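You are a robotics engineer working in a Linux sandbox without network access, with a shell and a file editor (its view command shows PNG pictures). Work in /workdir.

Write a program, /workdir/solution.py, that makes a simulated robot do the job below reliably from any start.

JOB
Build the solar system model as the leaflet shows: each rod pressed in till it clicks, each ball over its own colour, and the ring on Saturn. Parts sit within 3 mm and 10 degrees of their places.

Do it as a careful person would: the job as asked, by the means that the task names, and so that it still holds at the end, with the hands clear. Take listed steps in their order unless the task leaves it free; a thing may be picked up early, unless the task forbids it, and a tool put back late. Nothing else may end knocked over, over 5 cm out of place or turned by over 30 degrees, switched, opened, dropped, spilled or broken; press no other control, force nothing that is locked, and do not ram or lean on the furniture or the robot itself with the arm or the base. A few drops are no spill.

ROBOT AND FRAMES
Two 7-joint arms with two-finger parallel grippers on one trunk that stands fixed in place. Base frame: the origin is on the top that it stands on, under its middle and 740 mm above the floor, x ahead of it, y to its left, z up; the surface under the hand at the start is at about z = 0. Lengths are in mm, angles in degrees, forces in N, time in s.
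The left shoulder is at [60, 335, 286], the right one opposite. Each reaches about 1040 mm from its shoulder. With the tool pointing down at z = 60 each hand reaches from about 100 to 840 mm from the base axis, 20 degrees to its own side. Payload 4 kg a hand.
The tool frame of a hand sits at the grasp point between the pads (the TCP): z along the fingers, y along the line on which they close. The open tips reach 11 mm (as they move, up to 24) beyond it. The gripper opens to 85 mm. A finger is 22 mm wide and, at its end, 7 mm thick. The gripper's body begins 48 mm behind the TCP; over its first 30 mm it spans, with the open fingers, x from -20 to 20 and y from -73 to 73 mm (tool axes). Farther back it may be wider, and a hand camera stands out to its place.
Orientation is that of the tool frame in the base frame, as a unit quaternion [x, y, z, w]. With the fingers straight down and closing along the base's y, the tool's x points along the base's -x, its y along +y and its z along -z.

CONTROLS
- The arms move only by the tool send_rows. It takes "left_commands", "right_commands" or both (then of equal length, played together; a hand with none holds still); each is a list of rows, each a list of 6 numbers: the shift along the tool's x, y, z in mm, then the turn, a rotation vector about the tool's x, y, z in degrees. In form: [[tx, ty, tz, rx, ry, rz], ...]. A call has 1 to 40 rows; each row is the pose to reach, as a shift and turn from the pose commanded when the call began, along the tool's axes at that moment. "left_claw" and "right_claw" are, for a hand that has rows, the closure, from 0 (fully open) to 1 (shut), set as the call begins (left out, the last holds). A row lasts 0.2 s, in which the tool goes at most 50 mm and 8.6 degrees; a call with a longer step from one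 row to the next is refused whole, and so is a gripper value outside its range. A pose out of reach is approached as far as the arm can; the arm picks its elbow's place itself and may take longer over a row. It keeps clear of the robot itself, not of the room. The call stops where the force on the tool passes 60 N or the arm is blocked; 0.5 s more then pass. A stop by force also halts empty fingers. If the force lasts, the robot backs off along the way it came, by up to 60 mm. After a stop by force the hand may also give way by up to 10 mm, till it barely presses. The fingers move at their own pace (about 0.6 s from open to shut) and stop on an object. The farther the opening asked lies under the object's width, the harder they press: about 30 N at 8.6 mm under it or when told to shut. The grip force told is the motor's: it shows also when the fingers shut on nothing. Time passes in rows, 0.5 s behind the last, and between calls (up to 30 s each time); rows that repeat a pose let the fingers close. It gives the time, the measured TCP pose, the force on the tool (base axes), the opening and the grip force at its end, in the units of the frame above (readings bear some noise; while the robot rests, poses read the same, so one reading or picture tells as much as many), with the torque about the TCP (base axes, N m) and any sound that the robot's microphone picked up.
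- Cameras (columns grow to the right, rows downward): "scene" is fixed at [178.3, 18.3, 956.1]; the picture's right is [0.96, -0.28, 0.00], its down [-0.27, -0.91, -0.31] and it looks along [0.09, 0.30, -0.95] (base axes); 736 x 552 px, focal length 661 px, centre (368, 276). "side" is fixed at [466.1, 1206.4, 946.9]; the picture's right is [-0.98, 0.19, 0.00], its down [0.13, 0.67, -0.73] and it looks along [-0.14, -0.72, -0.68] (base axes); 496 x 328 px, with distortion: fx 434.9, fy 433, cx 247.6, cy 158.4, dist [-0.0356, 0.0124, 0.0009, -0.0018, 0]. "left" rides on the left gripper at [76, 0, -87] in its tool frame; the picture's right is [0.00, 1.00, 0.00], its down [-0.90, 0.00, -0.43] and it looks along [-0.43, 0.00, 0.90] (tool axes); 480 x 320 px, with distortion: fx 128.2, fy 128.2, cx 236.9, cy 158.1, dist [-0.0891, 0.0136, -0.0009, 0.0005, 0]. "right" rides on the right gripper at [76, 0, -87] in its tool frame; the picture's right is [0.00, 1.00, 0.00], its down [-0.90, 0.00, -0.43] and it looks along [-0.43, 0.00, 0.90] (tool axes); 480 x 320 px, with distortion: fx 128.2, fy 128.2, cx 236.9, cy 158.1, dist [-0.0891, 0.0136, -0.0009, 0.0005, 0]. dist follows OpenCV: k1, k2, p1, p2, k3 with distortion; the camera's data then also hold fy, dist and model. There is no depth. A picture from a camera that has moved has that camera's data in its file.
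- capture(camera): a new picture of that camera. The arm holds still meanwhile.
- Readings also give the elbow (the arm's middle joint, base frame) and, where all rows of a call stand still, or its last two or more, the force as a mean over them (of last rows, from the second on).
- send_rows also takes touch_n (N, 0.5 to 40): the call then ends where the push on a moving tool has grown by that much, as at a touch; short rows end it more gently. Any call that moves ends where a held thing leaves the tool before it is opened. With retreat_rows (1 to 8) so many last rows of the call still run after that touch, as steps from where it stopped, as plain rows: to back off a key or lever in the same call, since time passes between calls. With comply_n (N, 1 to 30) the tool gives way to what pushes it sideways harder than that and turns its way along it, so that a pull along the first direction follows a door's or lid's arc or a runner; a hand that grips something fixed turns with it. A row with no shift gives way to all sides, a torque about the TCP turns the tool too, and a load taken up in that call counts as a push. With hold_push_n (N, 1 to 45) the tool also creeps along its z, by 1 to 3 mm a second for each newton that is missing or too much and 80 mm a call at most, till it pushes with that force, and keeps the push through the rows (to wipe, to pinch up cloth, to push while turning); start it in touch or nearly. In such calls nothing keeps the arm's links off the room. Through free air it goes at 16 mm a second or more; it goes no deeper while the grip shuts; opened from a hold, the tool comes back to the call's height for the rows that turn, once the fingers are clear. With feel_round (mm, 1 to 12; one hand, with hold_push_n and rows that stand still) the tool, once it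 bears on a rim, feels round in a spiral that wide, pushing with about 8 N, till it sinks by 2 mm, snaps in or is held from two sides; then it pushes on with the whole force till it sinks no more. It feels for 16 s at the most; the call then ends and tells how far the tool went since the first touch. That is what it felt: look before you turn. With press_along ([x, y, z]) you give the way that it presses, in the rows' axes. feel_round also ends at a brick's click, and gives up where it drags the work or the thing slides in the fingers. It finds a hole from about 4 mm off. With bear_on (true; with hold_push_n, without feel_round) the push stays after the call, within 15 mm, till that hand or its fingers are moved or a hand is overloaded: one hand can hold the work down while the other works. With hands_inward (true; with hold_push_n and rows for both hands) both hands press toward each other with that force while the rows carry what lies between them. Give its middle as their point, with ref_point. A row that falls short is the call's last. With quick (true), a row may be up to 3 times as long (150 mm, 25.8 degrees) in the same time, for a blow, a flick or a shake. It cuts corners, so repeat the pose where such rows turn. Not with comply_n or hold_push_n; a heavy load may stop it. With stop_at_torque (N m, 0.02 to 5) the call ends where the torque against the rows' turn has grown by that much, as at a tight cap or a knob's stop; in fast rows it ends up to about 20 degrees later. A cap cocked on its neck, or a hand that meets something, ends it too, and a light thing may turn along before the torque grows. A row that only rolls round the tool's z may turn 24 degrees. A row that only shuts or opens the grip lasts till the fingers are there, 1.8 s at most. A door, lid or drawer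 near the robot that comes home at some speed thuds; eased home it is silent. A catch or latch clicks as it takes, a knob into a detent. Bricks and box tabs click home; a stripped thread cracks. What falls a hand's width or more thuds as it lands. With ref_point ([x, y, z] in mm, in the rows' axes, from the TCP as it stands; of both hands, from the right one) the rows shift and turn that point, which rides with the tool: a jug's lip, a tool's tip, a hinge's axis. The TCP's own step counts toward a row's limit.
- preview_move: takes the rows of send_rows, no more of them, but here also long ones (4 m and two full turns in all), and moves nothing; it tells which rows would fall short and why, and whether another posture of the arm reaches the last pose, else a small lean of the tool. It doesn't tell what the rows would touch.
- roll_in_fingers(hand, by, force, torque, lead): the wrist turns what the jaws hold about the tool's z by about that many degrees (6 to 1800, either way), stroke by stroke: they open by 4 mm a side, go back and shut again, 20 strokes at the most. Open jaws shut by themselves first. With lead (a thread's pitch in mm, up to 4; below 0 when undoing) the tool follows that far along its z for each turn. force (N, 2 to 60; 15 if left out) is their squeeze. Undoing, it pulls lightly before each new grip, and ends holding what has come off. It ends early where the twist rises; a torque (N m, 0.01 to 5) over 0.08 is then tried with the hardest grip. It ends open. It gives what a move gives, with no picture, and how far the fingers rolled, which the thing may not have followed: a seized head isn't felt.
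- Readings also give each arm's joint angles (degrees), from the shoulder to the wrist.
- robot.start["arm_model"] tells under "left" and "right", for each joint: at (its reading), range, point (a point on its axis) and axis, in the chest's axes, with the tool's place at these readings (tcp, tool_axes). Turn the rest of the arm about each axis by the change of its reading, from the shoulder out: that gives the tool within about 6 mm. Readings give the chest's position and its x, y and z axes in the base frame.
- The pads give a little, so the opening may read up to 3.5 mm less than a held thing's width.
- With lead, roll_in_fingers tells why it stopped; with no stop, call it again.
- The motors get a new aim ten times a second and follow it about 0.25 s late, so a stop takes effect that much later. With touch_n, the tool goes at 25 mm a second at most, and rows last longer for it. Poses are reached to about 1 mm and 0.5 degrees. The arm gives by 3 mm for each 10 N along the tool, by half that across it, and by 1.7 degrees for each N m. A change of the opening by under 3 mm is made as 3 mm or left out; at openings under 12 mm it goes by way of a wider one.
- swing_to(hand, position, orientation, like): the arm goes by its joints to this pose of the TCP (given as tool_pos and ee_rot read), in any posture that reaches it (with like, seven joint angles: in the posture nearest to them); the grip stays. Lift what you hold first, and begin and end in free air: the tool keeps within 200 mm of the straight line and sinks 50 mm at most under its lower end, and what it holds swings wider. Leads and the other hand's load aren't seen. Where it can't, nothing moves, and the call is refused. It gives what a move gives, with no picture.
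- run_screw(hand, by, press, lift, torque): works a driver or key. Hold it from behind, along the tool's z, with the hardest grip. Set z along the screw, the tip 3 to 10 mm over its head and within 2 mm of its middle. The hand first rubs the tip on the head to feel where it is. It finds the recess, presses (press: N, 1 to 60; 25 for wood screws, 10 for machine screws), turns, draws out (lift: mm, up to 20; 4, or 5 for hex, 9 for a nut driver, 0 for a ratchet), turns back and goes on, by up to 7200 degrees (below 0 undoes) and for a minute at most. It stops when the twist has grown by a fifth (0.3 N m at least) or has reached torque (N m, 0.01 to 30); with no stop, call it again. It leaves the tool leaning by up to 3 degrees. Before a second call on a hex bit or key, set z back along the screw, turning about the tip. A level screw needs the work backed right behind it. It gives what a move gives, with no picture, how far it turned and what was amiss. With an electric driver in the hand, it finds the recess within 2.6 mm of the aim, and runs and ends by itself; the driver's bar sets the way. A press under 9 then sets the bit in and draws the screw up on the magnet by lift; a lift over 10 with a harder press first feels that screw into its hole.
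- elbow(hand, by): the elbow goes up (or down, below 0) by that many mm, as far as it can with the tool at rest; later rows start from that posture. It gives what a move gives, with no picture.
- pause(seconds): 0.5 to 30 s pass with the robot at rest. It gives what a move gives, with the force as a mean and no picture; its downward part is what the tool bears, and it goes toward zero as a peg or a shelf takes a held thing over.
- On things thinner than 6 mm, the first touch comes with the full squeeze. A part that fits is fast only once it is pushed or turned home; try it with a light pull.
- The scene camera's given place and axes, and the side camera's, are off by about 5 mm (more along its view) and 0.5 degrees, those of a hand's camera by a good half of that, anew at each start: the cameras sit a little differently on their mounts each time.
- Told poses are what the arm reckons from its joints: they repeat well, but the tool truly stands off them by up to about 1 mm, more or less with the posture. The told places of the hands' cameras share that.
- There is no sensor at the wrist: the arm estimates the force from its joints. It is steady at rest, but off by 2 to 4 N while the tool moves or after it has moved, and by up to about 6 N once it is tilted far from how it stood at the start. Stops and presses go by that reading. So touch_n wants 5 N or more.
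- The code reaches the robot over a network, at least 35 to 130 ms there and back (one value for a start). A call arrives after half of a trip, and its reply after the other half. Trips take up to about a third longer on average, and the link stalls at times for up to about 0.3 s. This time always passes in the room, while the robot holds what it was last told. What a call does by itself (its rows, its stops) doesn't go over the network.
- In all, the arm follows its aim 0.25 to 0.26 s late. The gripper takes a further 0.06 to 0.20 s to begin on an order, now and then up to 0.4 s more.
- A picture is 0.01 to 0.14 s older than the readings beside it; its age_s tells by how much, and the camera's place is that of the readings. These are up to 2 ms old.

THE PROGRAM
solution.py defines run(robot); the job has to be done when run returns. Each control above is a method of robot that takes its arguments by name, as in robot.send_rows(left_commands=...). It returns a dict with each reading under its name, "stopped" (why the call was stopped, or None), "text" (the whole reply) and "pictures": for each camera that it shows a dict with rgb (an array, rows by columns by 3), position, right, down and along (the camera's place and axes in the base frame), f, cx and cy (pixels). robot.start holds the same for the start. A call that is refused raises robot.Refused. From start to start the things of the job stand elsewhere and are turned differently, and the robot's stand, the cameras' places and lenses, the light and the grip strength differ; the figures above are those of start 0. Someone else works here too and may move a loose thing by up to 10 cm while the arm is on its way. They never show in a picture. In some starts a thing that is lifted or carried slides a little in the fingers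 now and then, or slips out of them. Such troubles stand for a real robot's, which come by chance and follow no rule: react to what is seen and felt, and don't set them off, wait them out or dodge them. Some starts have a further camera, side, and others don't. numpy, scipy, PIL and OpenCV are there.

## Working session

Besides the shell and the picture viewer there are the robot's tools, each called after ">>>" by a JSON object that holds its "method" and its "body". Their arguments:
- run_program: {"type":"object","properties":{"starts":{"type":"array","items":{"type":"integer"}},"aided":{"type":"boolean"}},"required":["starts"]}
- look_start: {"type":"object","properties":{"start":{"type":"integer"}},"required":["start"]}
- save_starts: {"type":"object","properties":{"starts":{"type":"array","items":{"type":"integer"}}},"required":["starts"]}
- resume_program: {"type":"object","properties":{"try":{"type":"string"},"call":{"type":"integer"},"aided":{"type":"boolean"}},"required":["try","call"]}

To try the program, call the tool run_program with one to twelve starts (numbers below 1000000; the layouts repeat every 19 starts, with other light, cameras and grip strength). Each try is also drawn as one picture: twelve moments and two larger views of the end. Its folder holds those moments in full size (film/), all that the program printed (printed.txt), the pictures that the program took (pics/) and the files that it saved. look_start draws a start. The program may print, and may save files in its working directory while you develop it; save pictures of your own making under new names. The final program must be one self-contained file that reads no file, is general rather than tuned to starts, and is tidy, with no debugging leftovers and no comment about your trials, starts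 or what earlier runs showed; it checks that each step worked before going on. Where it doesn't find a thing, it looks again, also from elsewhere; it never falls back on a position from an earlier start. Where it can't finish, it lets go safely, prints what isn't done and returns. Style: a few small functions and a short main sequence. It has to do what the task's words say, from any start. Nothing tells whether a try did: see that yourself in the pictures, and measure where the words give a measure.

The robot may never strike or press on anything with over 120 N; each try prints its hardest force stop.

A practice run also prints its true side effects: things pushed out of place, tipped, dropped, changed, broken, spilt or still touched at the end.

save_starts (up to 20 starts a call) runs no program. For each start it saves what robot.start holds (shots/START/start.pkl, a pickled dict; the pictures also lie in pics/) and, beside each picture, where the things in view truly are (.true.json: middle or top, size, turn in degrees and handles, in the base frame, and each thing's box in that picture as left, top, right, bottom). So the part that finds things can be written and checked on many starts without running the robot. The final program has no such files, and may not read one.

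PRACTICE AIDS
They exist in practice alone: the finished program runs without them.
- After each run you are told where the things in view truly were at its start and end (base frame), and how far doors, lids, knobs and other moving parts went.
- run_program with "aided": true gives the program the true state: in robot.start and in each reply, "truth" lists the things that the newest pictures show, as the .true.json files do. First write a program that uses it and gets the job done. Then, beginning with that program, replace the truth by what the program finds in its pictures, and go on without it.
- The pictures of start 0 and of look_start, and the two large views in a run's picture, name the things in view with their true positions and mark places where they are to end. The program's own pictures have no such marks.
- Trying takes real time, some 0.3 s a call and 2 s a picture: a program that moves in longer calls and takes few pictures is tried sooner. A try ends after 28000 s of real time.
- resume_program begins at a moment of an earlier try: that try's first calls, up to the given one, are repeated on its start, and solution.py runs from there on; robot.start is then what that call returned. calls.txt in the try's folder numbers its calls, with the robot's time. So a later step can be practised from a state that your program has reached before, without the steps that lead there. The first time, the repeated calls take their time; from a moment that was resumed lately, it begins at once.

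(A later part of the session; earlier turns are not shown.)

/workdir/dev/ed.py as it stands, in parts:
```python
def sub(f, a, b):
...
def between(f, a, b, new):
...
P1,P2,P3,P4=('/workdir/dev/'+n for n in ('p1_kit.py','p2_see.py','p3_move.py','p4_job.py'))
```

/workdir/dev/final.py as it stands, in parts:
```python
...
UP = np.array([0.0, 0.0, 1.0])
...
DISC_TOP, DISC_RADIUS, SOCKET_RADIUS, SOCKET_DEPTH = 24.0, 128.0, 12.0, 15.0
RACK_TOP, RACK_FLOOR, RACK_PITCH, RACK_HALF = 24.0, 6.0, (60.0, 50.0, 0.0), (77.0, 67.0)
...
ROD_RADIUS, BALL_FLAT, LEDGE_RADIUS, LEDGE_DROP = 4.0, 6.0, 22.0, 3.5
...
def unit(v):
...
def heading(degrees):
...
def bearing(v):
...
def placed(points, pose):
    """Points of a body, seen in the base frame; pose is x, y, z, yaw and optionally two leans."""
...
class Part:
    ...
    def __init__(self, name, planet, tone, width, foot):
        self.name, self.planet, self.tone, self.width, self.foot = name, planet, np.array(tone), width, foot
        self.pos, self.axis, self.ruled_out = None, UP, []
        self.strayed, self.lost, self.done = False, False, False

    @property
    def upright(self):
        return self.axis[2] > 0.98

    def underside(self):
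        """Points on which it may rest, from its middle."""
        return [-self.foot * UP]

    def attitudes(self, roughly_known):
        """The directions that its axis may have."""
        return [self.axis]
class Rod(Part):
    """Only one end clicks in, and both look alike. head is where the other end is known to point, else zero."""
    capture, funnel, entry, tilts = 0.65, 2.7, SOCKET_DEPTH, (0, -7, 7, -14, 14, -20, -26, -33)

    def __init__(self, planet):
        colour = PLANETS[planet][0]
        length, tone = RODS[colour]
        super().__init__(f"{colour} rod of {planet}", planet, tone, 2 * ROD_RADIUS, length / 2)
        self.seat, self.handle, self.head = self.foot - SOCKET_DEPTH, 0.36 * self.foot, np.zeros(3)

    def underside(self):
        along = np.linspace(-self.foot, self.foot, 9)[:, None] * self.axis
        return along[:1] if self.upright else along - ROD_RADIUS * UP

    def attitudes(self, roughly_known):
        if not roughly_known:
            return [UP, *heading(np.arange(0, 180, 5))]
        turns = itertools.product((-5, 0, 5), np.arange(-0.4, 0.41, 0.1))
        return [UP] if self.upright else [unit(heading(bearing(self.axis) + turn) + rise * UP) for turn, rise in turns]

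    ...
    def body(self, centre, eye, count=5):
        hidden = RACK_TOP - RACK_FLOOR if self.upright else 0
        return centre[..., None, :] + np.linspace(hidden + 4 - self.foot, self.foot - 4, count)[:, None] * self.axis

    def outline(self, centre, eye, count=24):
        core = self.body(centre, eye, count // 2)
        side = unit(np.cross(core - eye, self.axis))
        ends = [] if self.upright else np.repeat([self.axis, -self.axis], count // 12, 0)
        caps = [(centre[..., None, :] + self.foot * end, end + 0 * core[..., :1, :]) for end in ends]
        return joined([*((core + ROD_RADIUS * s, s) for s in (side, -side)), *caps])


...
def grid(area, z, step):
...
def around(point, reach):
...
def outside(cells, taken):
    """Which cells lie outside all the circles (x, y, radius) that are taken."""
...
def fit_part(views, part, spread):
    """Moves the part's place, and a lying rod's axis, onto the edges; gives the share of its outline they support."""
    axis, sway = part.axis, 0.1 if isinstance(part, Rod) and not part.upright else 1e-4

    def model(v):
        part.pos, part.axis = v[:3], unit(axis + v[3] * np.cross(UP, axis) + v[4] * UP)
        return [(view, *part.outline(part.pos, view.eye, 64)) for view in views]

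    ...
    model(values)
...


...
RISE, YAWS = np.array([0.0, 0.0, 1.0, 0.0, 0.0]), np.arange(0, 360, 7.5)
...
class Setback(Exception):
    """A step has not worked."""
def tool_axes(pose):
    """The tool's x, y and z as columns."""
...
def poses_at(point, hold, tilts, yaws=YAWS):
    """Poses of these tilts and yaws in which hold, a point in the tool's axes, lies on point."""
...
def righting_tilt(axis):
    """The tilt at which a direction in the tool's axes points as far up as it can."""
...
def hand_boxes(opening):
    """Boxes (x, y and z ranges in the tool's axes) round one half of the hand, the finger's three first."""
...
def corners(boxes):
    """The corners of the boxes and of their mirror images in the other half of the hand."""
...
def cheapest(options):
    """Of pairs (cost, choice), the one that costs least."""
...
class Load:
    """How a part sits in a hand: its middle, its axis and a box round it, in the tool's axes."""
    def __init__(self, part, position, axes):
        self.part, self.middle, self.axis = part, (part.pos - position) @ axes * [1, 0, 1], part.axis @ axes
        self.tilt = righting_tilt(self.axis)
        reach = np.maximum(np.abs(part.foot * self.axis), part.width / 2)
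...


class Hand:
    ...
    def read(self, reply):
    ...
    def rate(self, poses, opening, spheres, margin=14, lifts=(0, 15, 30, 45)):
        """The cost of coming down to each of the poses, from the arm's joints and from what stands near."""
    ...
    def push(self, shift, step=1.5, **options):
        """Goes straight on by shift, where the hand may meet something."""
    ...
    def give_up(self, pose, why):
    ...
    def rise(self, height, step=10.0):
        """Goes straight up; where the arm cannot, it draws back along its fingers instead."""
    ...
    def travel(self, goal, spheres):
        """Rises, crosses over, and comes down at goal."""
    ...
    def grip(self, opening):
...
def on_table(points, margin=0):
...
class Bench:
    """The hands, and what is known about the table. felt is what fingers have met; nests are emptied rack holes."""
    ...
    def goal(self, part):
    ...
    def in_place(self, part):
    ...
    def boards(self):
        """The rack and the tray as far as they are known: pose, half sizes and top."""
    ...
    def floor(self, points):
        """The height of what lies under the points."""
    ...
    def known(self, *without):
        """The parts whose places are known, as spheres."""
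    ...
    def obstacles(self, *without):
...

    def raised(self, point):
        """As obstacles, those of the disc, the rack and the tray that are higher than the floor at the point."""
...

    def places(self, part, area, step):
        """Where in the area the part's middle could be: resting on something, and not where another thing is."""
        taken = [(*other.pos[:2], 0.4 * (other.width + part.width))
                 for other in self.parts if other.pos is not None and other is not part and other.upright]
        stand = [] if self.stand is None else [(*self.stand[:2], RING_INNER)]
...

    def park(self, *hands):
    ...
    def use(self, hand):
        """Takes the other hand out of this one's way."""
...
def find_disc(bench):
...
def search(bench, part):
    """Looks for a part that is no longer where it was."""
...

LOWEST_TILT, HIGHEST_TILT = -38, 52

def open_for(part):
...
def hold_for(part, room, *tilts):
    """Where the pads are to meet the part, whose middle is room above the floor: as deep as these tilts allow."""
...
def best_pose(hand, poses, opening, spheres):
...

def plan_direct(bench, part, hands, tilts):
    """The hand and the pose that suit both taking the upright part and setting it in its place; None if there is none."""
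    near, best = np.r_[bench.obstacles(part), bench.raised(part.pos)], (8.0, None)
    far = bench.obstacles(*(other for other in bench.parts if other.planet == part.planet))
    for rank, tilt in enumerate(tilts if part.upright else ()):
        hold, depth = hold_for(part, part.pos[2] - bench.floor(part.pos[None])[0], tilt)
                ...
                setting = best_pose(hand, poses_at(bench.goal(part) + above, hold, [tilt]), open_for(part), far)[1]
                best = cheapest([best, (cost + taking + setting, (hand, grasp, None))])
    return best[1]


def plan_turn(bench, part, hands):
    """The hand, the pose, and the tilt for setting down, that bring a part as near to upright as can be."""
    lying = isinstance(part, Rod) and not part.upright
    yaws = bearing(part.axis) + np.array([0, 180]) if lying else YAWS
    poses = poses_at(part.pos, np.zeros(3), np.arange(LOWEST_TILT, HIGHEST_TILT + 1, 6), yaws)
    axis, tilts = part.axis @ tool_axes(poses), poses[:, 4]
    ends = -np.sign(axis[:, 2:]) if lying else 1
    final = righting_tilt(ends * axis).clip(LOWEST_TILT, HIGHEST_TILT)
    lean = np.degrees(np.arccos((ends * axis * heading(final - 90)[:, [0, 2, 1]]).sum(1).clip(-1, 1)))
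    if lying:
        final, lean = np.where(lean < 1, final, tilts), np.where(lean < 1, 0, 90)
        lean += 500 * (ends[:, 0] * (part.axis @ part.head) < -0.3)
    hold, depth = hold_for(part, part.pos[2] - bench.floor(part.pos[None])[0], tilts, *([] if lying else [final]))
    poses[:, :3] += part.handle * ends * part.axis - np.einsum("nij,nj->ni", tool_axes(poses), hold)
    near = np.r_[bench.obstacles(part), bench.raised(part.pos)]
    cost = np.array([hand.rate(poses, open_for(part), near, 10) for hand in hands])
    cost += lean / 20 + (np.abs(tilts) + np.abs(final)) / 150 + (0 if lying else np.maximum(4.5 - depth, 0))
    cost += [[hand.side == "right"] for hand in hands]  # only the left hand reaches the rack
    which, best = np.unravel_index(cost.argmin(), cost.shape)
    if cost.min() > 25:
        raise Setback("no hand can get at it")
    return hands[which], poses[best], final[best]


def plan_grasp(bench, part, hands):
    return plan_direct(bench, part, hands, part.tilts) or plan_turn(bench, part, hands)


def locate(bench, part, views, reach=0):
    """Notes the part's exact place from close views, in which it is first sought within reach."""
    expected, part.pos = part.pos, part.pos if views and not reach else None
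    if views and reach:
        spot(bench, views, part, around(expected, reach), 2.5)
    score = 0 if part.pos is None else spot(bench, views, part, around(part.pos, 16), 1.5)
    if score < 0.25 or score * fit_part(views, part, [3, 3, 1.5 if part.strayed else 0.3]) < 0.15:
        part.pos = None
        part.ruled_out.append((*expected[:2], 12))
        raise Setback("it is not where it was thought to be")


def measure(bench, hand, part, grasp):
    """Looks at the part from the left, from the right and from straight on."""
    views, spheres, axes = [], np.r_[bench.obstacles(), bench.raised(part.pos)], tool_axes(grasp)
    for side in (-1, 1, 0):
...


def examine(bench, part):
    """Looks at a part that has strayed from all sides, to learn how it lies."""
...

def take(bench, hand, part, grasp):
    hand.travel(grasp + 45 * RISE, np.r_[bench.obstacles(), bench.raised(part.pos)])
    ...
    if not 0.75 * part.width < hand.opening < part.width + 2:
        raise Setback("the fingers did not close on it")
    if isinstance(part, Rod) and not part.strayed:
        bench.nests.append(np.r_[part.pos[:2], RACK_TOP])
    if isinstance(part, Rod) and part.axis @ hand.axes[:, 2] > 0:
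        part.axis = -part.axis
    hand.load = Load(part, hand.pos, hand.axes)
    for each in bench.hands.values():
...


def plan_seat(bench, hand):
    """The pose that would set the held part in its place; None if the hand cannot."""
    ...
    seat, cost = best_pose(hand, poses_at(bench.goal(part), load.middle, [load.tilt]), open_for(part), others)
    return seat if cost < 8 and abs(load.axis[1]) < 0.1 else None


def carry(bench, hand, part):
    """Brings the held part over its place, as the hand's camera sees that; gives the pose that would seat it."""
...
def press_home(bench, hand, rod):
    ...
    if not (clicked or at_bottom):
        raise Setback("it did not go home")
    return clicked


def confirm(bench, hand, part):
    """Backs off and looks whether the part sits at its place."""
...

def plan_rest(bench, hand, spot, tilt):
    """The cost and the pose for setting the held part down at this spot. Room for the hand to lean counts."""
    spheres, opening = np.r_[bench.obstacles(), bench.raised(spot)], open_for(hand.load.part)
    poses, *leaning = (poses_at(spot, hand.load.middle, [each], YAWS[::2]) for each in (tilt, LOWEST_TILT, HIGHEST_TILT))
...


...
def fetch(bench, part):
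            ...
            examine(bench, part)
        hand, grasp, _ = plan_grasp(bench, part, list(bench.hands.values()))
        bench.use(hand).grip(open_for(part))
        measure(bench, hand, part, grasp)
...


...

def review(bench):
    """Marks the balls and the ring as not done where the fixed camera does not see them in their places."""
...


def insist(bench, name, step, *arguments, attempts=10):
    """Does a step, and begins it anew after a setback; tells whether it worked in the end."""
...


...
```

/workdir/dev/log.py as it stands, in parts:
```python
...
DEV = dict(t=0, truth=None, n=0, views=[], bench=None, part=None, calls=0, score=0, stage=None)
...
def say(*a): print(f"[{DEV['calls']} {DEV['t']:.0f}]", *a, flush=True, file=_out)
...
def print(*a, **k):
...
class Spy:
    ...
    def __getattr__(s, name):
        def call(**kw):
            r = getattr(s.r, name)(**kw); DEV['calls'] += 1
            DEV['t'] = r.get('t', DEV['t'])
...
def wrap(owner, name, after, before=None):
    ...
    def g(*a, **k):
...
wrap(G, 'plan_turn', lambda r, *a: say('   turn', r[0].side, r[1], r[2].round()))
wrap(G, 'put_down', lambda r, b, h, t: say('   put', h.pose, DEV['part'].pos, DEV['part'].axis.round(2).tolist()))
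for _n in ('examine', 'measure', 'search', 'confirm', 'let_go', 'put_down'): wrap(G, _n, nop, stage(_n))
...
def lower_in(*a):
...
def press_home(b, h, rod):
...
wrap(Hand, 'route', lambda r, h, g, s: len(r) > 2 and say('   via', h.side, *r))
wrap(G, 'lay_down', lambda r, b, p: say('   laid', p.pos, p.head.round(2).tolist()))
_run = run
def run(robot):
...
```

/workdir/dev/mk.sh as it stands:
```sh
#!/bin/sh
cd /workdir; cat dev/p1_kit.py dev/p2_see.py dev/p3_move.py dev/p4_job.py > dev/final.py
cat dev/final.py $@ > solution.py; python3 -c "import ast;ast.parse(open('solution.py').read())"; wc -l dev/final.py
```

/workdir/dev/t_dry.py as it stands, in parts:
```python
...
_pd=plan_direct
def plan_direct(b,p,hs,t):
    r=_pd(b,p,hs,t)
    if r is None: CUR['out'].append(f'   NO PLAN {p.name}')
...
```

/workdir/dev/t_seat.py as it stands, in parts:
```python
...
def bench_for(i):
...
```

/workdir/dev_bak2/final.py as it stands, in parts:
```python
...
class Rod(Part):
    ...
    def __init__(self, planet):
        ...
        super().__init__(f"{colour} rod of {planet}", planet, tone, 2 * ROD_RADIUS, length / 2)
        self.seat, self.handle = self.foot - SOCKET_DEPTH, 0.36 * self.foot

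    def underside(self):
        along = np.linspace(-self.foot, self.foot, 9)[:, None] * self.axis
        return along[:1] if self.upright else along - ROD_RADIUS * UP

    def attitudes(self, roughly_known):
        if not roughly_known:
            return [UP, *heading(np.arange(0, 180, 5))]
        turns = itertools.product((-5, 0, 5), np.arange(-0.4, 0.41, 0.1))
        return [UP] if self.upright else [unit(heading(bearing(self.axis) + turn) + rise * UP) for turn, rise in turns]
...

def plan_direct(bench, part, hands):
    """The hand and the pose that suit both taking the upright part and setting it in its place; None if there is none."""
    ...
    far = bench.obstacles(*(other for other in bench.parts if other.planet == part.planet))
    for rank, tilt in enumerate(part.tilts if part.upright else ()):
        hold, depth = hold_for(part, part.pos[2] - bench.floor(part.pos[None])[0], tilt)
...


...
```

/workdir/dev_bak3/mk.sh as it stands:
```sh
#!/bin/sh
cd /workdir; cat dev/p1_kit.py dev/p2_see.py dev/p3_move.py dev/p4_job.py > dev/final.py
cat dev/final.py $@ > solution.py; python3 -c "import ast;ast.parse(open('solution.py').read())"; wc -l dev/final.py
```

```bash
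cd /workdir; cat dev/ed.py; cat > /tmp/e.py <<'E'
exec(open('dev/ed.py').read())
# ---- kit
sub(P1,'''        self.strayed, self.lost, self.done = False, False, False
''','''        self.strayed, self.lost, self.done = False, False, False
''')
sub(P1,'''        return self.axis[2] > 0.98

''','''        return self.axis[2] > 0.98

    @property
    def lying(self):
        """Whether it is a rod that stands on neither end."""
        return False

''')
sub(P1,'''    """Only one end clicks in, and both look alike. head is where the other end is known to point, else zero."""''',
'''    """Only one end clicks in, and both look alike: once a rod has been lost, its axis may point the wrong way."""''')
sub(P1,'''        self.seat, self.handle, self.head = self.foot - SOCKET_DEPTH, 0.36 * self.foot, np.zeros(3)

    def underside(self):
        along = np.linspace(-self.foot, self.foot, 9)[:, None] * self.axis
        return along[:1] if self.upright else along - ROD_RADIUS * UP
''','''        self.seat, self.handle = self.foot - SOCKET_DEPTH, 0.36 * self.foot

    @property
    def lying(self):
        return abs(self.axis[2]) < 0.98

    def underside(self):
        along = np.linspace(-self.foot, self.foot, 9)[:, None] * self.axis
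        return along - ROD_RADIUS * UP if self.lying else [-self.foot * UP]
''')
sub(P1,'''        return [UP] if self.upright else [unit(heading(bearing(self.axis) + turn) + rise * UP) for turn, rise in turns]''',
'''        return [unit(heading(bearing(self.axis) + turn) + rise * UP) for turn, rise in turns] if self.lying else [UP]''')
sub(P1,"hidden = RACK_TOP - RACK_FLOOR if self.upright else 0","hidden = 0 if self.lying else RACK_TOP - RACK_FLOOR")
sub(P1,"ends = [] if self.upright else np.repeat([self.axis, -self.axis], count // 12, 0)","ends = np.repeat([self.axis, -self.axis], count // 12, 0) if self.lying else []")
sub(P2,"axis, sway = part.axis, 0.1 if isinstance(part, Rod) and not part.upright else 1e-4","axis, sway = part.axis, 0.1 if part.lying else 1e-4")
# ---- bench
between(P4,'    def raised(self, point):','    def places(self','''    def crowd(self, point, *without):
        """The obstacles, with those of the disc, the rack and the tray that are higher than the floor at the point."""
        rings = [radius * heading(np.arange(0, 360, 700 / radius)) for radius in np.arange(DISC_RADIUS - 8, 0, -20)]
        tops = [np.concatenate(rings) + self.disc[:3]]
        for pose, half, top in self.boards():
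            x, y = np.meshgrid(*(np.linspace(8 - size, size - 8, 13) for size in half))
            tops.append(placed(np.c_[x.ravel(), y.ravel(), 0 * x.ravel()], pose) * [1, 1, 0] + top * UP)
        tops = np.concatenate(tops)
        raised = np.insert(tops[tops[:, 2] > self.floor(point[None]) + 3] - 8 * UP, 3, 8, 1)
        return np.r_[self.obstacles(*without), raised]

''')
s=open(P4).read()
s=s.replace("np.r_[bench.obstacles(part), bench.raised(part.pos)]","bench.crowd(part.pos, part)").replace("np.r_[bench.obstacles(), bench.raised(part.pos)]","bench.crowd(part.pos)").replace("np.r_[bench.obstacles(), bench.raised(spot)]","bench.crowd(spot)")
open(P4,'w').write(s)
sub(P4,"if other.pos is not None and other is not part and other.upright]","if other.pos is not None and other is not part and not other.lying]")
between(P4,'def plan_turn(','def measure(','''def plan_turn(bench, part, hands):
    """The hand, the pose, and the tilt for setting down, that bring a part as near to upright as can be.

    A lying rod is either stood up in one go, or else carried to where that can be done."""
    rod, room = isinstance(part, Rod), part.pos[2] - bench.floor(part.pos[None])[0]
    yaws = bearing(part.axis) + np.array([0, 180]) if part.lying else YAWS
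    poses = poses_at(part.pos, np.zeros(3), np.arange(LOWEST_TILT, HIGHEST_TILT + 1, 6), yaws)
    axis, tilts = part.axis @ tool_axes(poses), poses[:, 4]
    nearer_end = -np.sign(axis[:, 2:])
    top = nearer_end * axis if rod and part.lost else axis
    final = righting_tilt(top).clip(LOWEST_TILT, HIGHEST_TILT)
    lean = np.degrees(np.arccos((top * heading(final - 90)[:, [0, 2, 1]]).sum(1).clip(-1, 1)))
    if part.lying:
        final, lean = np.where(lean < SPARE_TILT, righting_tilt(top), tilts), np.where(lean < SPARE_TILT, 0, 90)
    low = [tilts] if part.lying else [final] if rod else [tilts, final]
    hold, depth = hold_for(part, min(room, part.width / 2), *low)
    poses[:, :3] += part.handle * nearer_end * part.axis - np.einsum("nij,nj->ni", tool_axes(poses), hold)
    cost = np.array([hand.rate(poses, open_for(part), bench.crowd(part.pos, part), 10) for hand in hands])
    cost += lean / 20 + (np.abs(tilts) + np.abs(final)) / 150 + (0 if rod else np.maximum(4.5 - depth, 0))
    cost += [[hand.side == "right"] for hand in hands]  # only the left hand reaches the rack
    which, best = np.unravel_index(cost.argmin(), cost.shape)
    if cost.min() > 25:
        raise Setback("no hand can get at it")
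    return hands[which], poses[best], final[best]


def plan_grasp(bench, part, hands):
    return plan_direct(bench, part, hands) or plan_turn(bench, part, hands)


def locate(bench, part, views, reach=0):
    """Notes the part's exact place from close views, in which it is first sought within reach."""
    expected, pointing, part.pos = part.pos, part.axis, part.pos if views and not reach else None
    if views and reach:
        spot(bench, views, part, around(expected, reach), 2.5)
    score = 0 if part.pos is None else spot(bench, views, part, around(part.pos, 16), 1.5)
    if score < 0.25 or score * fit_part(views, part, [3, 3, 1.5 if part.strayed else 0.3]) < 0.15:
        part.rule_out(expected)
        raise Setback("it is not where it was thought to be")
    if isinstance(part, Rod):
        part.lost |= abs(part.axis @ pointing) < 0.7
        part.axis = part.axis if part.lost or part.axis @ pointing > 0 else -part.axis
        level = bench.floor(part.pos + part.underside()).max() + ROD_RADIUS
        if abs(part.axis[2]) < 0.1 and abs(part.pos[2] - level) < 3:
            part.pos, part.axis = np.r_[part.pos[:2], level], heading(bearing(part.axis))


''')
sub(P1,'''    def underside(self):
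        """Points on''','''    def rule_out(self, place):
        """Notes that it is not at the place."""
        self.pos, self.ruled_out = None, [*self.ruled_out, (*place[:2], 12)]

    def underside(self):
        """Points on''')
sub(P4,"LOWEST_TILT, HIGHEST_TILT = -38, 52","LOWEST_TILT, HIGHEST_TILT, SPARE_TILT = -38, 52, 5")
sub(P4,"def plan_direct(bench, part, hands, tilts):","def plan_direct(bench, part, hands):")
sub(P4,"enumerate(tilts if part.upright else ())","enumerate(part.tilts if part.upright else ())")
sub(P4,"(hand, grasp, None))])","(hand, grasp, tilt))])")
sub(P4,'''    """The hand and the pose that suit both taking the upright part and setting it in its place; None if there is none."""''',
'''    """The hand, the pose and the tilt that suit both taking the upright part and setting it in its place, or None."""''')
sub(P4,"def take(bench, hand, part, grasp):","def take(bench, hand, part, grasp, final_tilt):")
sub(P4,'''        raise Setback("the fingers did not close on it")''','''        part.rule_out(part.pos)
        raise Setback("the fingers did not close on it")''')
sub(P4,"if isinstance(part, Rod) and part.axis @ hand.axes[:, 2] > 0:","if isinstance(part, Rod) and part.lost and part.axis @ hand.axes[:, 2] > 0:")
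sub(P4,"hand.load = Load(part, hand.pos, hand.axes)","hand.load = Load(part, hand.pos, hand.axes, final_tilt)")
sub(P3,'''    """How a part sits in a hand: its middle, its axis and a box round it, in the tool's axes."""
    def __init__(self, part, position, axes):''','''    """How a part sits in a hand: its middle, its axis and a box round it, in the tool's axes.

    At tilt the part is upright; at resting_tilt it is to be set down."""
    def __init__(self, part, position, axes, resting_tilt):''')
sub(P3,"self.tilt = righting_tilt(self.axis)","self.tilt, self.resting_tilt = righting_tilt(self.axis), resting_tilt")
sub(P4,"    return seat if cost < 8 and abs(load.axis[1]) < 0.1 else None","    return seat if cost < 8 and abs(load.axis[1]) < 0.1 and abs(load.tilt) < HIGHEST_TILT + SPARE_TILT + 2 else None")
sub(P4,'''        raise Setback("it did not go home")''','''        rod.pos = None
        raise Setback("it did not go home")''')
between(P4,'def plan_rest(','def review(','''def resting_places(bench, part, height):
    """Where the part's middle could be set, with a cost: on or in an emptied rack hole, where it stays, or on free table."""
    spots = grid(around(bench.disc, 240), 0, 40).reshape(-1, 3)
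    spots = spots[on_table(spots, 70) & (bench.floor(spots) == 0)]
    spots = spots[outside(spots, bench.crowd(spots[0])[:, [0, 1, 3]] + [0, 0, part.foot + 15])]
    nests = np.reshape([] if part.lying or part is bench.ring else bench.nests, (-1, 3))
    nests = nests[outside(nests, bench.known()[:, [0, 1, 3]] + [0, 0, part.width / 2 + 8])]
    sunk = part.entry if isinstance(part, Rod) else 0
    return [*((3, spot + height * UP) for spot in spots), *((0, nest + (height - sunk) * UP) for nest in nests)]


def plan_rest(bench, hand, tilt):
    """The pose for setting the held part down at this tilt, or None. Room for the hand to lean there later counts."""
    load, part, axes = hand.load, hand.load.part, tool_axes(np.array([0, 0, 0, 0, tilt]))
    part.axis, opening, options = axes @ load.axis, open_for(part), [(11, None)]
    lowest = min(np.min(part.underside(), 0)[2], ((corners(hand_boxes(part.width)[:1]) - load.middle) @ axes[2]).min() - 1)
    for extra, spot in resting_places(bench, part, -lowest):
        poses, *leaning = (poses_at(spot, load.middle, [each], YAWS[::2]) for each in (tilt, LOWEST_TILT, HIGHEST_TILT))
        spheres = bench.crowd(spot)
        cost = hand.rate(poses, opening, spheres, lifts=[0, 40])
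        cost += sum(hand.rate(each, opening, spheres, lifts=[0]).clip(0, 4) for each in leaning) / 4
        options.append((cost.min() + extra, poses[cost.argmin()]))
    return cheapest(options)[1]


def put_down(bench, hand):
    load, part = hand.load, hand.load.part
    pose = next((pose for pose in (plan_rest(bench, hand, tilt) for tilt in (load.resting_tilt, 0)) if pose is not None), None)
    if pose is None:
        raise Setback("there is no room to set it down")
    bench.use(hand).travel(pose + 40 * RISE, bench.crowd(np.zeros(3)))
    if isinstance(part, Rod) and bench.floor((pose[:3] + hand.frame @ load.middle)[None]) > 0:
        if not lower_in(hand, part, pose):
            hand.give_up(pose, "no rack hole was felt")
    else:
        hand.push(-29 * UP, step=4, touch_n=6)
        if not hand.stopped:
            hand.push(-20 * UP, step=1, touch_n=5)
    part.pos, part.axis = hand.pos + hand.axes @ load.middle, hand.axes @ load.axis
    part.axis = UP if part.upright else part.axis
    hand.grip(open_for(part))
    hand.rise(45)


def let_go(bench):
    """Leaves both hands empty and clear of everything."""
    for hand in bench.hands.values():
        if hand.pos[2] < 200:
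            if not hand.load:
                hand.grip(hand.opening + 8)
            hand.rise(45)
        if hand.load:
            put_down(bench, hand)
    bench.park(*bench.hands.values())


def fetch(bench, part):
    """Takes the part unless it is in its place, and gives the hand. A fallen one is turned up, if need be in goes."""
    for _ in range(5):
        if part.pos is None:
            find_disc(bench)
            search(bench, part)
        if part.strayed and (isinstance(part, Rod) or not bench.in_place(part)):
            examine(bench, part)
        hand = plan_grasp(bench, part, list(bench.hands.values()))[0]
        bench.use(hand).grip(open_for(part))
        if not part.lying:
            measure(bench, hand, part, plan_grasp(bench, part, [hand])[1])
        if bench.in_place(part):
            return hand
        take(bench, hand, part, *plan_grasp(bench, part, [hand])[1:])
        if plan_seat(bench, hand) is not None:
            return hand
        put_down(bench, hand)
    raise Setback("it does not stay upright")


def install(bench, part):
    hand = fetch(bench, part)
    if hand.load:
        if not lower_in(hand, part, carry(bench, hand, part)):
            if isinstance(part, Ball):  # set it down turned, so that its hole shows
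                hand.load.resting_tilt = LOWEST_TILT if hand.load.tilt > 7 else HIGHEST_TILT
            raise Setback("it does not go in")
        hand.grip(open_for(part))
        part.pos = bench.goal(part)
        if not isinstance(part, Rod):
            confirm(bench, hand, part)
    if isinstance(part, Rod) and not press_home(bench, hand, part) and part.lost:
        part.axis, part.lost = -UP, False
        raise Setback("it did not click, so it is tried the other way up")
    part.done = True


''')
sub(P4,'''        hand = plan_grasp(bench, part, list(bench.hands.values()))[0]
''','''        hand, grasp, _ = plan_grasp(bench, part, list(bench.hands.values()))
''')
sub(P4,"measure(bench, hand, part, plan_grasp(bench, part, [hand])[1])","measure(bench, hand, part, grasp)")
sub(P4,"attempts=10","attempts=8")
# ---- log
L='dev/log.py'
sub(L,"wrap(G, 'put_down', lambda r, b, h, t:","wrap(G, 'put_down', lambda r, b, h:")
sub(L,"wrap(G, 'lay_down', lambda r, b, p: say('   laid', p.pos, p.head.round(2).tolist()))\n","")
sub(L,"            r = getattr(s.r, name)(**kw); DEV['calls'] += 1","            if DEV['calls'] >= DEV.get('cap', 1500): raise RuntimeError('call cap')\n            r = getattr(s.r, name)(**kw); DEV['calls'] += 1")
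E
python3 /tmp/e.py; grep -n "raised" dev/*.py | grep -v final; grep -h " fit " runs/0{15,17,18,19,20,21,22,23}*/trace.txt | awk '{print $4,$6,$8}' | sort -k3 -n | head -20
```

```text
def sub(f, a, b):
    s=open(f).read(); assert s.count(a)==1,(f,a,s.count(a)); open(f,'w').write(s.replace(a,b))
def between(f, a, b, new):
    s=open(f).read(); i=s.index(a); j=s.index(b,i); open(f,'w').write(s[:i]+new+s[j:])
P1,P2,P3,P4=('/workdir/dev/'+n for n in ('p1_kit.py','p2_see.py','p3_move.py','p4_job.py'))
dev/p4_job.py:67:        raised = np.insert(tops[tops[:, 2] > self.floor(point[None]) + 3] - 8 * UP, 3, 8, 1)
dev/p4_job.py:68:        return np.r_[self.obstacles(*without), raised]
dev/t_seat.py:15:        far=np.r_[b.obstacles(r),b.raised(np.zeros(3))]; c=[]
3v 0.26 0.34
3v 0.37 0.47
5v 0.30 0.47
3v 0.66 0.49
3v 0.73 0.52
1v 0.60 0.54
1v 0.76 0.54
2v 0.39 0.57
3v 0.40 0.58
1v 0.62 0.59
1v 0.81 0.59
2v 0.49 0.59
1v 0.50 0.60
1v 0.52 0.61
1v 0.51 0.63
1v 0.80 0.64
1v 0.46 0.65
1v 0.80 0.66
3v 0.50 0.66
1v 0.82 0.67
```

```bash
cd /workdir; cat > dev/x_slip.py <<'E'

RNG = {}
_carry = carry
def carry(bench, hand, part):
    rng = RNG.setdefault('r', np.random.default_rng(int(abs(bench.robot.start['left_tool_pos'][0]) * 10) + SEED))
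    if RNG.setdefault(part.name, 0) == 0 and WANT(part) and rng.random() < CHANCE:
        frac = rng.uniform(0.0, 1.0)
        start, goal = hand.pos + hand.axes @ hand.load.middle, bench.goal(part)
        at = start + frac * (goal - start); at[2] = max(start[2], goal[2] + part.entry) + rng.uniform(15, 60)
        way = unit((goal - start) * [1, 1, 0])
        pose = best_pose(hand, poses_at(at - 30 * way, hand.load.middle, [hand.load.tilt]), 60, bench.obstacles())[0]
        hand.travel(pose, bench.obstacles())
        hand.load = None
        hand.push(50 * way, step=14, **{f'{hand.side}_claw': max(0.0, 1 - open_for(part) / 85)})
        RNG[part.name] = 1
        say('DROP', part.name, at)
        raise Setback('practice drop')
    RNG[part.name] = 1
    return _carry(bench, hand, part)
E
cat > dev/x_rods.py <<'E'

SEED, CHANCE, WANT = 1, 0.5, lambda p: isinstance(p, Rod)
def _run(robot):
    b = Bench(robot)
    if insist(b, "getting ready", get_ready):
        for p in b.rods:
            if not insist(b, p.name, install, p, attempts=5): insist(b, p.name, let_go)
    insist(b, "clearing", let_go)
    print('not done', [p.name for p in b.rods if not p.done])
E
sed -i 's/np.r_\[b.obstacles(r),b.raised(np.zeros(3))\]/b.crowd(np.zeros(3),r)/' dev/t_seat.py
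sed -i 's/def plan_direct(b,p,hs,t):/def plan_direct(b,p,hs):/; s/r=_pd(b,p,hs,t)/r=_pd(b,p,hs)/' dev/t_dry.py
sh dev/mk.sh dev/log.py dev/x_slip.py dev/x_rods.py; python3 dev/t_dry.py 0 4
cat > dev/t_turn.py <<'E'
# offline: lying rods at random places -> plan_turn, seat / rest plans
exec(open('/workdir/dev/t_seat.py').read().split("if __name__")[0])
rng=np.random.default_rng(0)
for n in range(int(sys.argv[1])):
    b=bench_for(int(rng.integers(19))); k=int(rng.integers(9))
    for r in b.rods[:k+1]: b.nests.append(np.r_[r.pos[:2],24]); r.pos=b.goal(r)
    r=b.rods[k]; start=b.nests[-1]; r.lost=r.strayed=True
    while True:
        r.axis=heading(rng.uniform(0,360)); r.pos=start+rng.uniform(0,1)*(b.goal(r)-start)+rng.normal(0,45,3)
        fl=b.floor(r.pos+r.underside()); r.pos[2]=fl.max()+4
        o=b.known(r); 
        if fl[3:6].min()==fl.max() and (np.linalg.norm(r.spheres()[:,None,:3]-o[:,:3],axis=-1)>9).all(): break
    out=f'{k} {r.pos.round()} {bearing(r.axis):.0f}: '; t0=time.time()
    for go in range(7):
        if b.in_place(r):
            if r.lost: r.lost=False; r.axis=-UP; out+=' FLIP'
            else: break
        try: h,g,f=plan_grasp(b,r,list(b.hands.values()))
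        except Setback as e: out+=str(e); break
        ax=tool_axes(g)
        if r.lost and r.axis@ax[:,2]>0: r.axis=-r.axis
        h.load=Load(r,g[:3],ax,f); r.pos=None; out+=f' {h.side[0]}{g[4]:.0f}>{f:.0f}'
        if plan_seat(b,h) is not None: r.pos,r.axis=b.goal(r),UP; out+=' seat'; continue
        p=plan_rest(b,h,f)
        if p is None: out+=' NOROOM'; break
        r.pos=p[:3]+tool_axes(p)@h.load.middle; r.axis=tool_axes(p)@h.load.axis
        if r.lying: r.pos[2]=4; r.axis=heading(bearing(r.axis))
        elif r.upright: r.axis=UP
        out+=f" {'lie' if r.lying else 'nest' if b.floor(r.pos[None])[0] else 'stand'}@{r.pos[0]:.0f},{r.pos[1]:.0f}"
    print(out,f'{time.time()-t0:.0f}s',flush=True)
E
timeout 550 python3 dev/t_turn.py 40
```

```text
1290 dev/final.py
0 swings 126 vias 7 bend 138.5 24s nep:r35 ura:r18 mar:r45 ear:r18 ven:r30 mer:r30 sat:r25 jup:r30 sun:r35
4 swings 125 vias 4 bend 140.3 20s nep:r35 ura:r30 mar:r35 ear:l-10 ven:r18 mer:r30 sat:r25 jup:r30 sun:r35
5 [485. 547.  28.] 97:  l-38>52 nest@488,580 l-7>-7 seat FLIP l-38>52 lie@519,324 l-2>-2 lie@519,324 l-38>52 nest@488,580 l-7>-7 seat 1s
5 [425. 539.  28.] -51:  l-38>52 nest@488,580 l-7>-7 seat FLIP l-38>52 lie@525,347 l-38>52 nest@488,580 l-7>-7 seat 1s
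4 [387. 483.   4.] 108:  l52>-38 seat FLIP l-38>52 lie@541,352 l-2>-2 lie@541,352 l-38>52 nest@445,622 l-7>-7 seat 1s
5 [346. 419.  28.] -126:  l-2>-2 lie@525,347 l-38>52 nest@488,580 l-7>-7 seat FLIP l-38>52 lie@525,347 l-38>52 nest@488,580 l-7>-7 seat 1s
4 [416. 506.  28.] -77:  l-38>52 nest@445,622 l-7>-7 seat FLIP l-38>52 lie@519,324 l-2>-2 lie@519,324 l-38>52 nest@445,622 l-7>-7 seat 1s
1 [308. 301.  28.] 72:  l-38>52 nest@410,587 l-7>-7 seat FLIP l-38>52 lie@591,562 l-38>52 nest@410,587 l-7>-7 seat 1s
8 [454. 282.  28.] 159:  l-2>-2 lie@325,132 l-2>-2 lie@325,132 l-2>-2 lie@325,132 l-2>-2 lie@325,132 l-2>-2 lie@325,132 l-2>-2 lie@325,132 l-2>-2 lie@325,132 1s
4 [390. 372.  28.] -87:  l-38>52 nest@445,622 l-7>-7 seat FLIP l-38>52 lie@541,352 l-2>-2 lie@541,352 l-38>52 nest@445,622 l-7>-7 seat 1s
6 [529. 447.   4.] -12:  l16>16 lie@326,161 l-14>-14 lie@326,161 l-38>52 nest@460,467 l0>0 seat FLIP l-38>52 lie@526,321 l-2>-2 lie@326,161 l-2>-2 lie@326,161 1s
1 [219. 377.  28.] -10:  l-38>52 nest@410,587 l-14>-14 seat FLIP l-38>52 lie@513,324 l-38>52 nest@410,587 l-14>-14 seat 1s
7 [310. 343.  28.] 15:  l-8>-8 lie@519,324 l-38>52 seat FLIP l-38>52 lie@519,324 l-2>-2 lie@519,324 l-38>52 seat 1s
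0 [343. 376.  28.] -87:  l-38>52 stand@526,361 l-14>-14 seat FLIP l-38>52 lie@566,601 l-2>-2 lie@526,361 l-38>52 stand@526,361 l-14>-14 seat 2s
0 [211. 251.   4.] 87:  r10>10 lie@320,151 l-8>-8 lie@520,351 l-38>52 stand@520,351 l-14>-14 seat FLIP l-38>52 lie@520,351 l-38>52 stand@520,351 l-14>-14 seat 2s
4 [379. 402.  28.] -69:  l-38>52 nest@445,622 l-7>-7 seat FLIP l-38>52 lie@519,324 l-2>-2 lie@519,324 l-38>52 nest@445,622 l-7>-7 seat 1s
5 [470. 383.   4.] -15:  l-2>-2 lie@522,322 l-38>52 nest@488,580 l-7>-7 seat FLIP l-38>52 lie@522,322 l-2>-2 lie@522,322 l-38>52 nest@488,580 l-7>-7 seat 1s
1 [286. 444.  28.] 146:  l-38>52 nest@410,587 l-7>-7 seat FLIP l-38>52 lie@586,604 l-38>52 nest@410,587 l-7>-7 seat 1s
7 [502. 401.   4.] 4:  l4>4 lie@519,324 l-38>52 seat FLIP l-38>52 lie@519,324 l-2>-2 lie@519,324 l-38>52 seat 1s
6 [380. 475.   4.] -20:  l52>-38 seat FLIP l-38>52 lie@540,334 l-2>-2 lie@540,334 l-2>-2 lie@540,334 l-2>-2 lie@540,334 l-2>-2 lie@540,334 l-2>-2 lie@540,334 1s
3 [380. 328.  28.] 176:  l-38>52 nest@445,622 l0>0 seat FLIP l-38>52 lie@522,338 l-38>52 nest@445,622 l0>0 seat 1s
7 [375. 446.   4.] -43:  l-38>52 seat FLIP l-38>52 lie@525,307 l-8>-8 lie@525,347 l-38>52 seat 1s
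1 [287. 405.  28.] -43:  l-38>52 nest@410,587 l-14>-14 seat FLIP l-38>52 lie@538,342 l-2>-2 lie@538,342 l-38>52 nest@410,587 l-14>-14 seat 1s
6 [424. 448.   4.] -50:  l40>40 seat FLIP l-38>52 lie@540,334 l-2>-2 lie@540,334 l-2>-2 lie@540,334 l-2>-2 lie@540,334 l-2>-2 lie@540,334 l-2>-2 lie@540,334 1s
1 [270. 332.  28.] 142:  l-38>52 nest@410,587 l-20>-20 seat FLIP l-38>52 lie@522,322 l-2>-2 lie@522,362 l-38>52 nest@410,587 l-20>-20 seat 1s
4 [384. 569.  28.] -172:  l-2>-2 lie@605,572 l-38>52 nest@445,622 l0>0 seat FLIP l-38>52 lie@605,572 l-38>52 nest@445,622 l0>0 seat 1s
6 [404. 405.  28.] -8:  l-38>52 seat FLIP l-38>52 NOROOM 0s
1 [336. 514.   4.] -152:  l-2>-2 lie@520,351 l-38>52 nest@410,587 l-14>-14 seat FLIP l-38>52 lie@520,351 l-38>52 nest@410,587 l-14>-14 seat 1s
3 [380. 350.  28.] 170:  l-38>52 nest@445,622 l0>0 seat FLIP l-38>52 lie@514,342 l-38>52 nest@445,622 l0>0 seat 1s
0 [330. 460.  28.] -76:  l-38>52 stand@520,351 l-14>-14 seat FLIP l-38>52 lie@520,351 l-38>52 stand@520,351 l-14>-14 seat 1s
4 [351. 451.  28.] -4:  l-2>-2 lie@540,334 l-38>52 nest@445,622 l0>0 seat FLIP l-38>52 lie@540,334 l-2>-2 lie@540,334 l-2>-2 lie@540,334 l-2>-2 lie@540,334 1s
7 [572. 394.   4.] 137:  l4>4 lie@522,322 l-38>52 seat FLIP l-38>52 lie@522,322 l-2>-2 lie@522,322 l-38>52 seat 1s
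3 [375. 528.  28.] -44:  l-38>52 seat FLIP l-38>52 lie@541,352 l-2>-2 lie@541,352 l-38>52 seat 1s
2 [506. 531.  28.] -73:  l52>-38 seat FLIP l-38>52 lie@565,609 l-38>52 nest@445,622 l-14>-14 seat 1s
1 [235. 412.  28.] -7:  l-38>52 nest@410,587 l-14>-14 seat FLIP l-38>52 lie@520,351 l-38>52 nest@410,587 l-14>-14 seat 1s
4 [355. 322.  28.] -49:  r46>46 seat FLIP l-38>52 lie@546,346 l-2>-2 lie@546,346 l-38>52 nest@445,622 l0>0 seat 1s
0 [320. 500.   4.] 141:  l-38>52 stand@519,324 l-14>-14 seat FLIP l-38>52 lie@519,324 l-2>-2 lie@519,324 l-38>52 stand@519,324 l-14>-14 seat 1s
5 [343. 379.  28.] 44:  r16>16 lie@326,161 l-8>-8 lie@326,161 l-8>-8 lie@326,161 l-8>-8 lie@326,161 l-8>-8 lie@326,161 l-8>-8 lie@326,161 l-8>-8 lie@326,161 1s
5 [376. 485.   4.] -89:  l-20>-20 lie@514,342 l-38>52 nest@488,580 l-7>-7 seat FLIP l-38>52 lie@514,342 l-38>52 nest@488,580 l-7>-7 seat 1s
2 [245. 372.  28.] 69:  l-38>52 nest@445,622 l-7>-7 seat FLIP l-38>52 lie@586,506 l-38>52 nest@445,622 l-7>-7 seat 1s
0 [367. 483.  28.] -109:  l-2>-2 lie@586,604 l-38>52 stand@586,604 l-14>-14 seat FLIP l-38>52 lie@586,604 l-38>52 stand@586,604 l-14>-14 seat 2s
2 [398. 577.  28.] -20:  l-38>52 nest@445,622 l-14>-14 seat FLIP l-38>52 lie@514,342 l-38>52 nest@445,622 l-14>-14 seat 1s
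```

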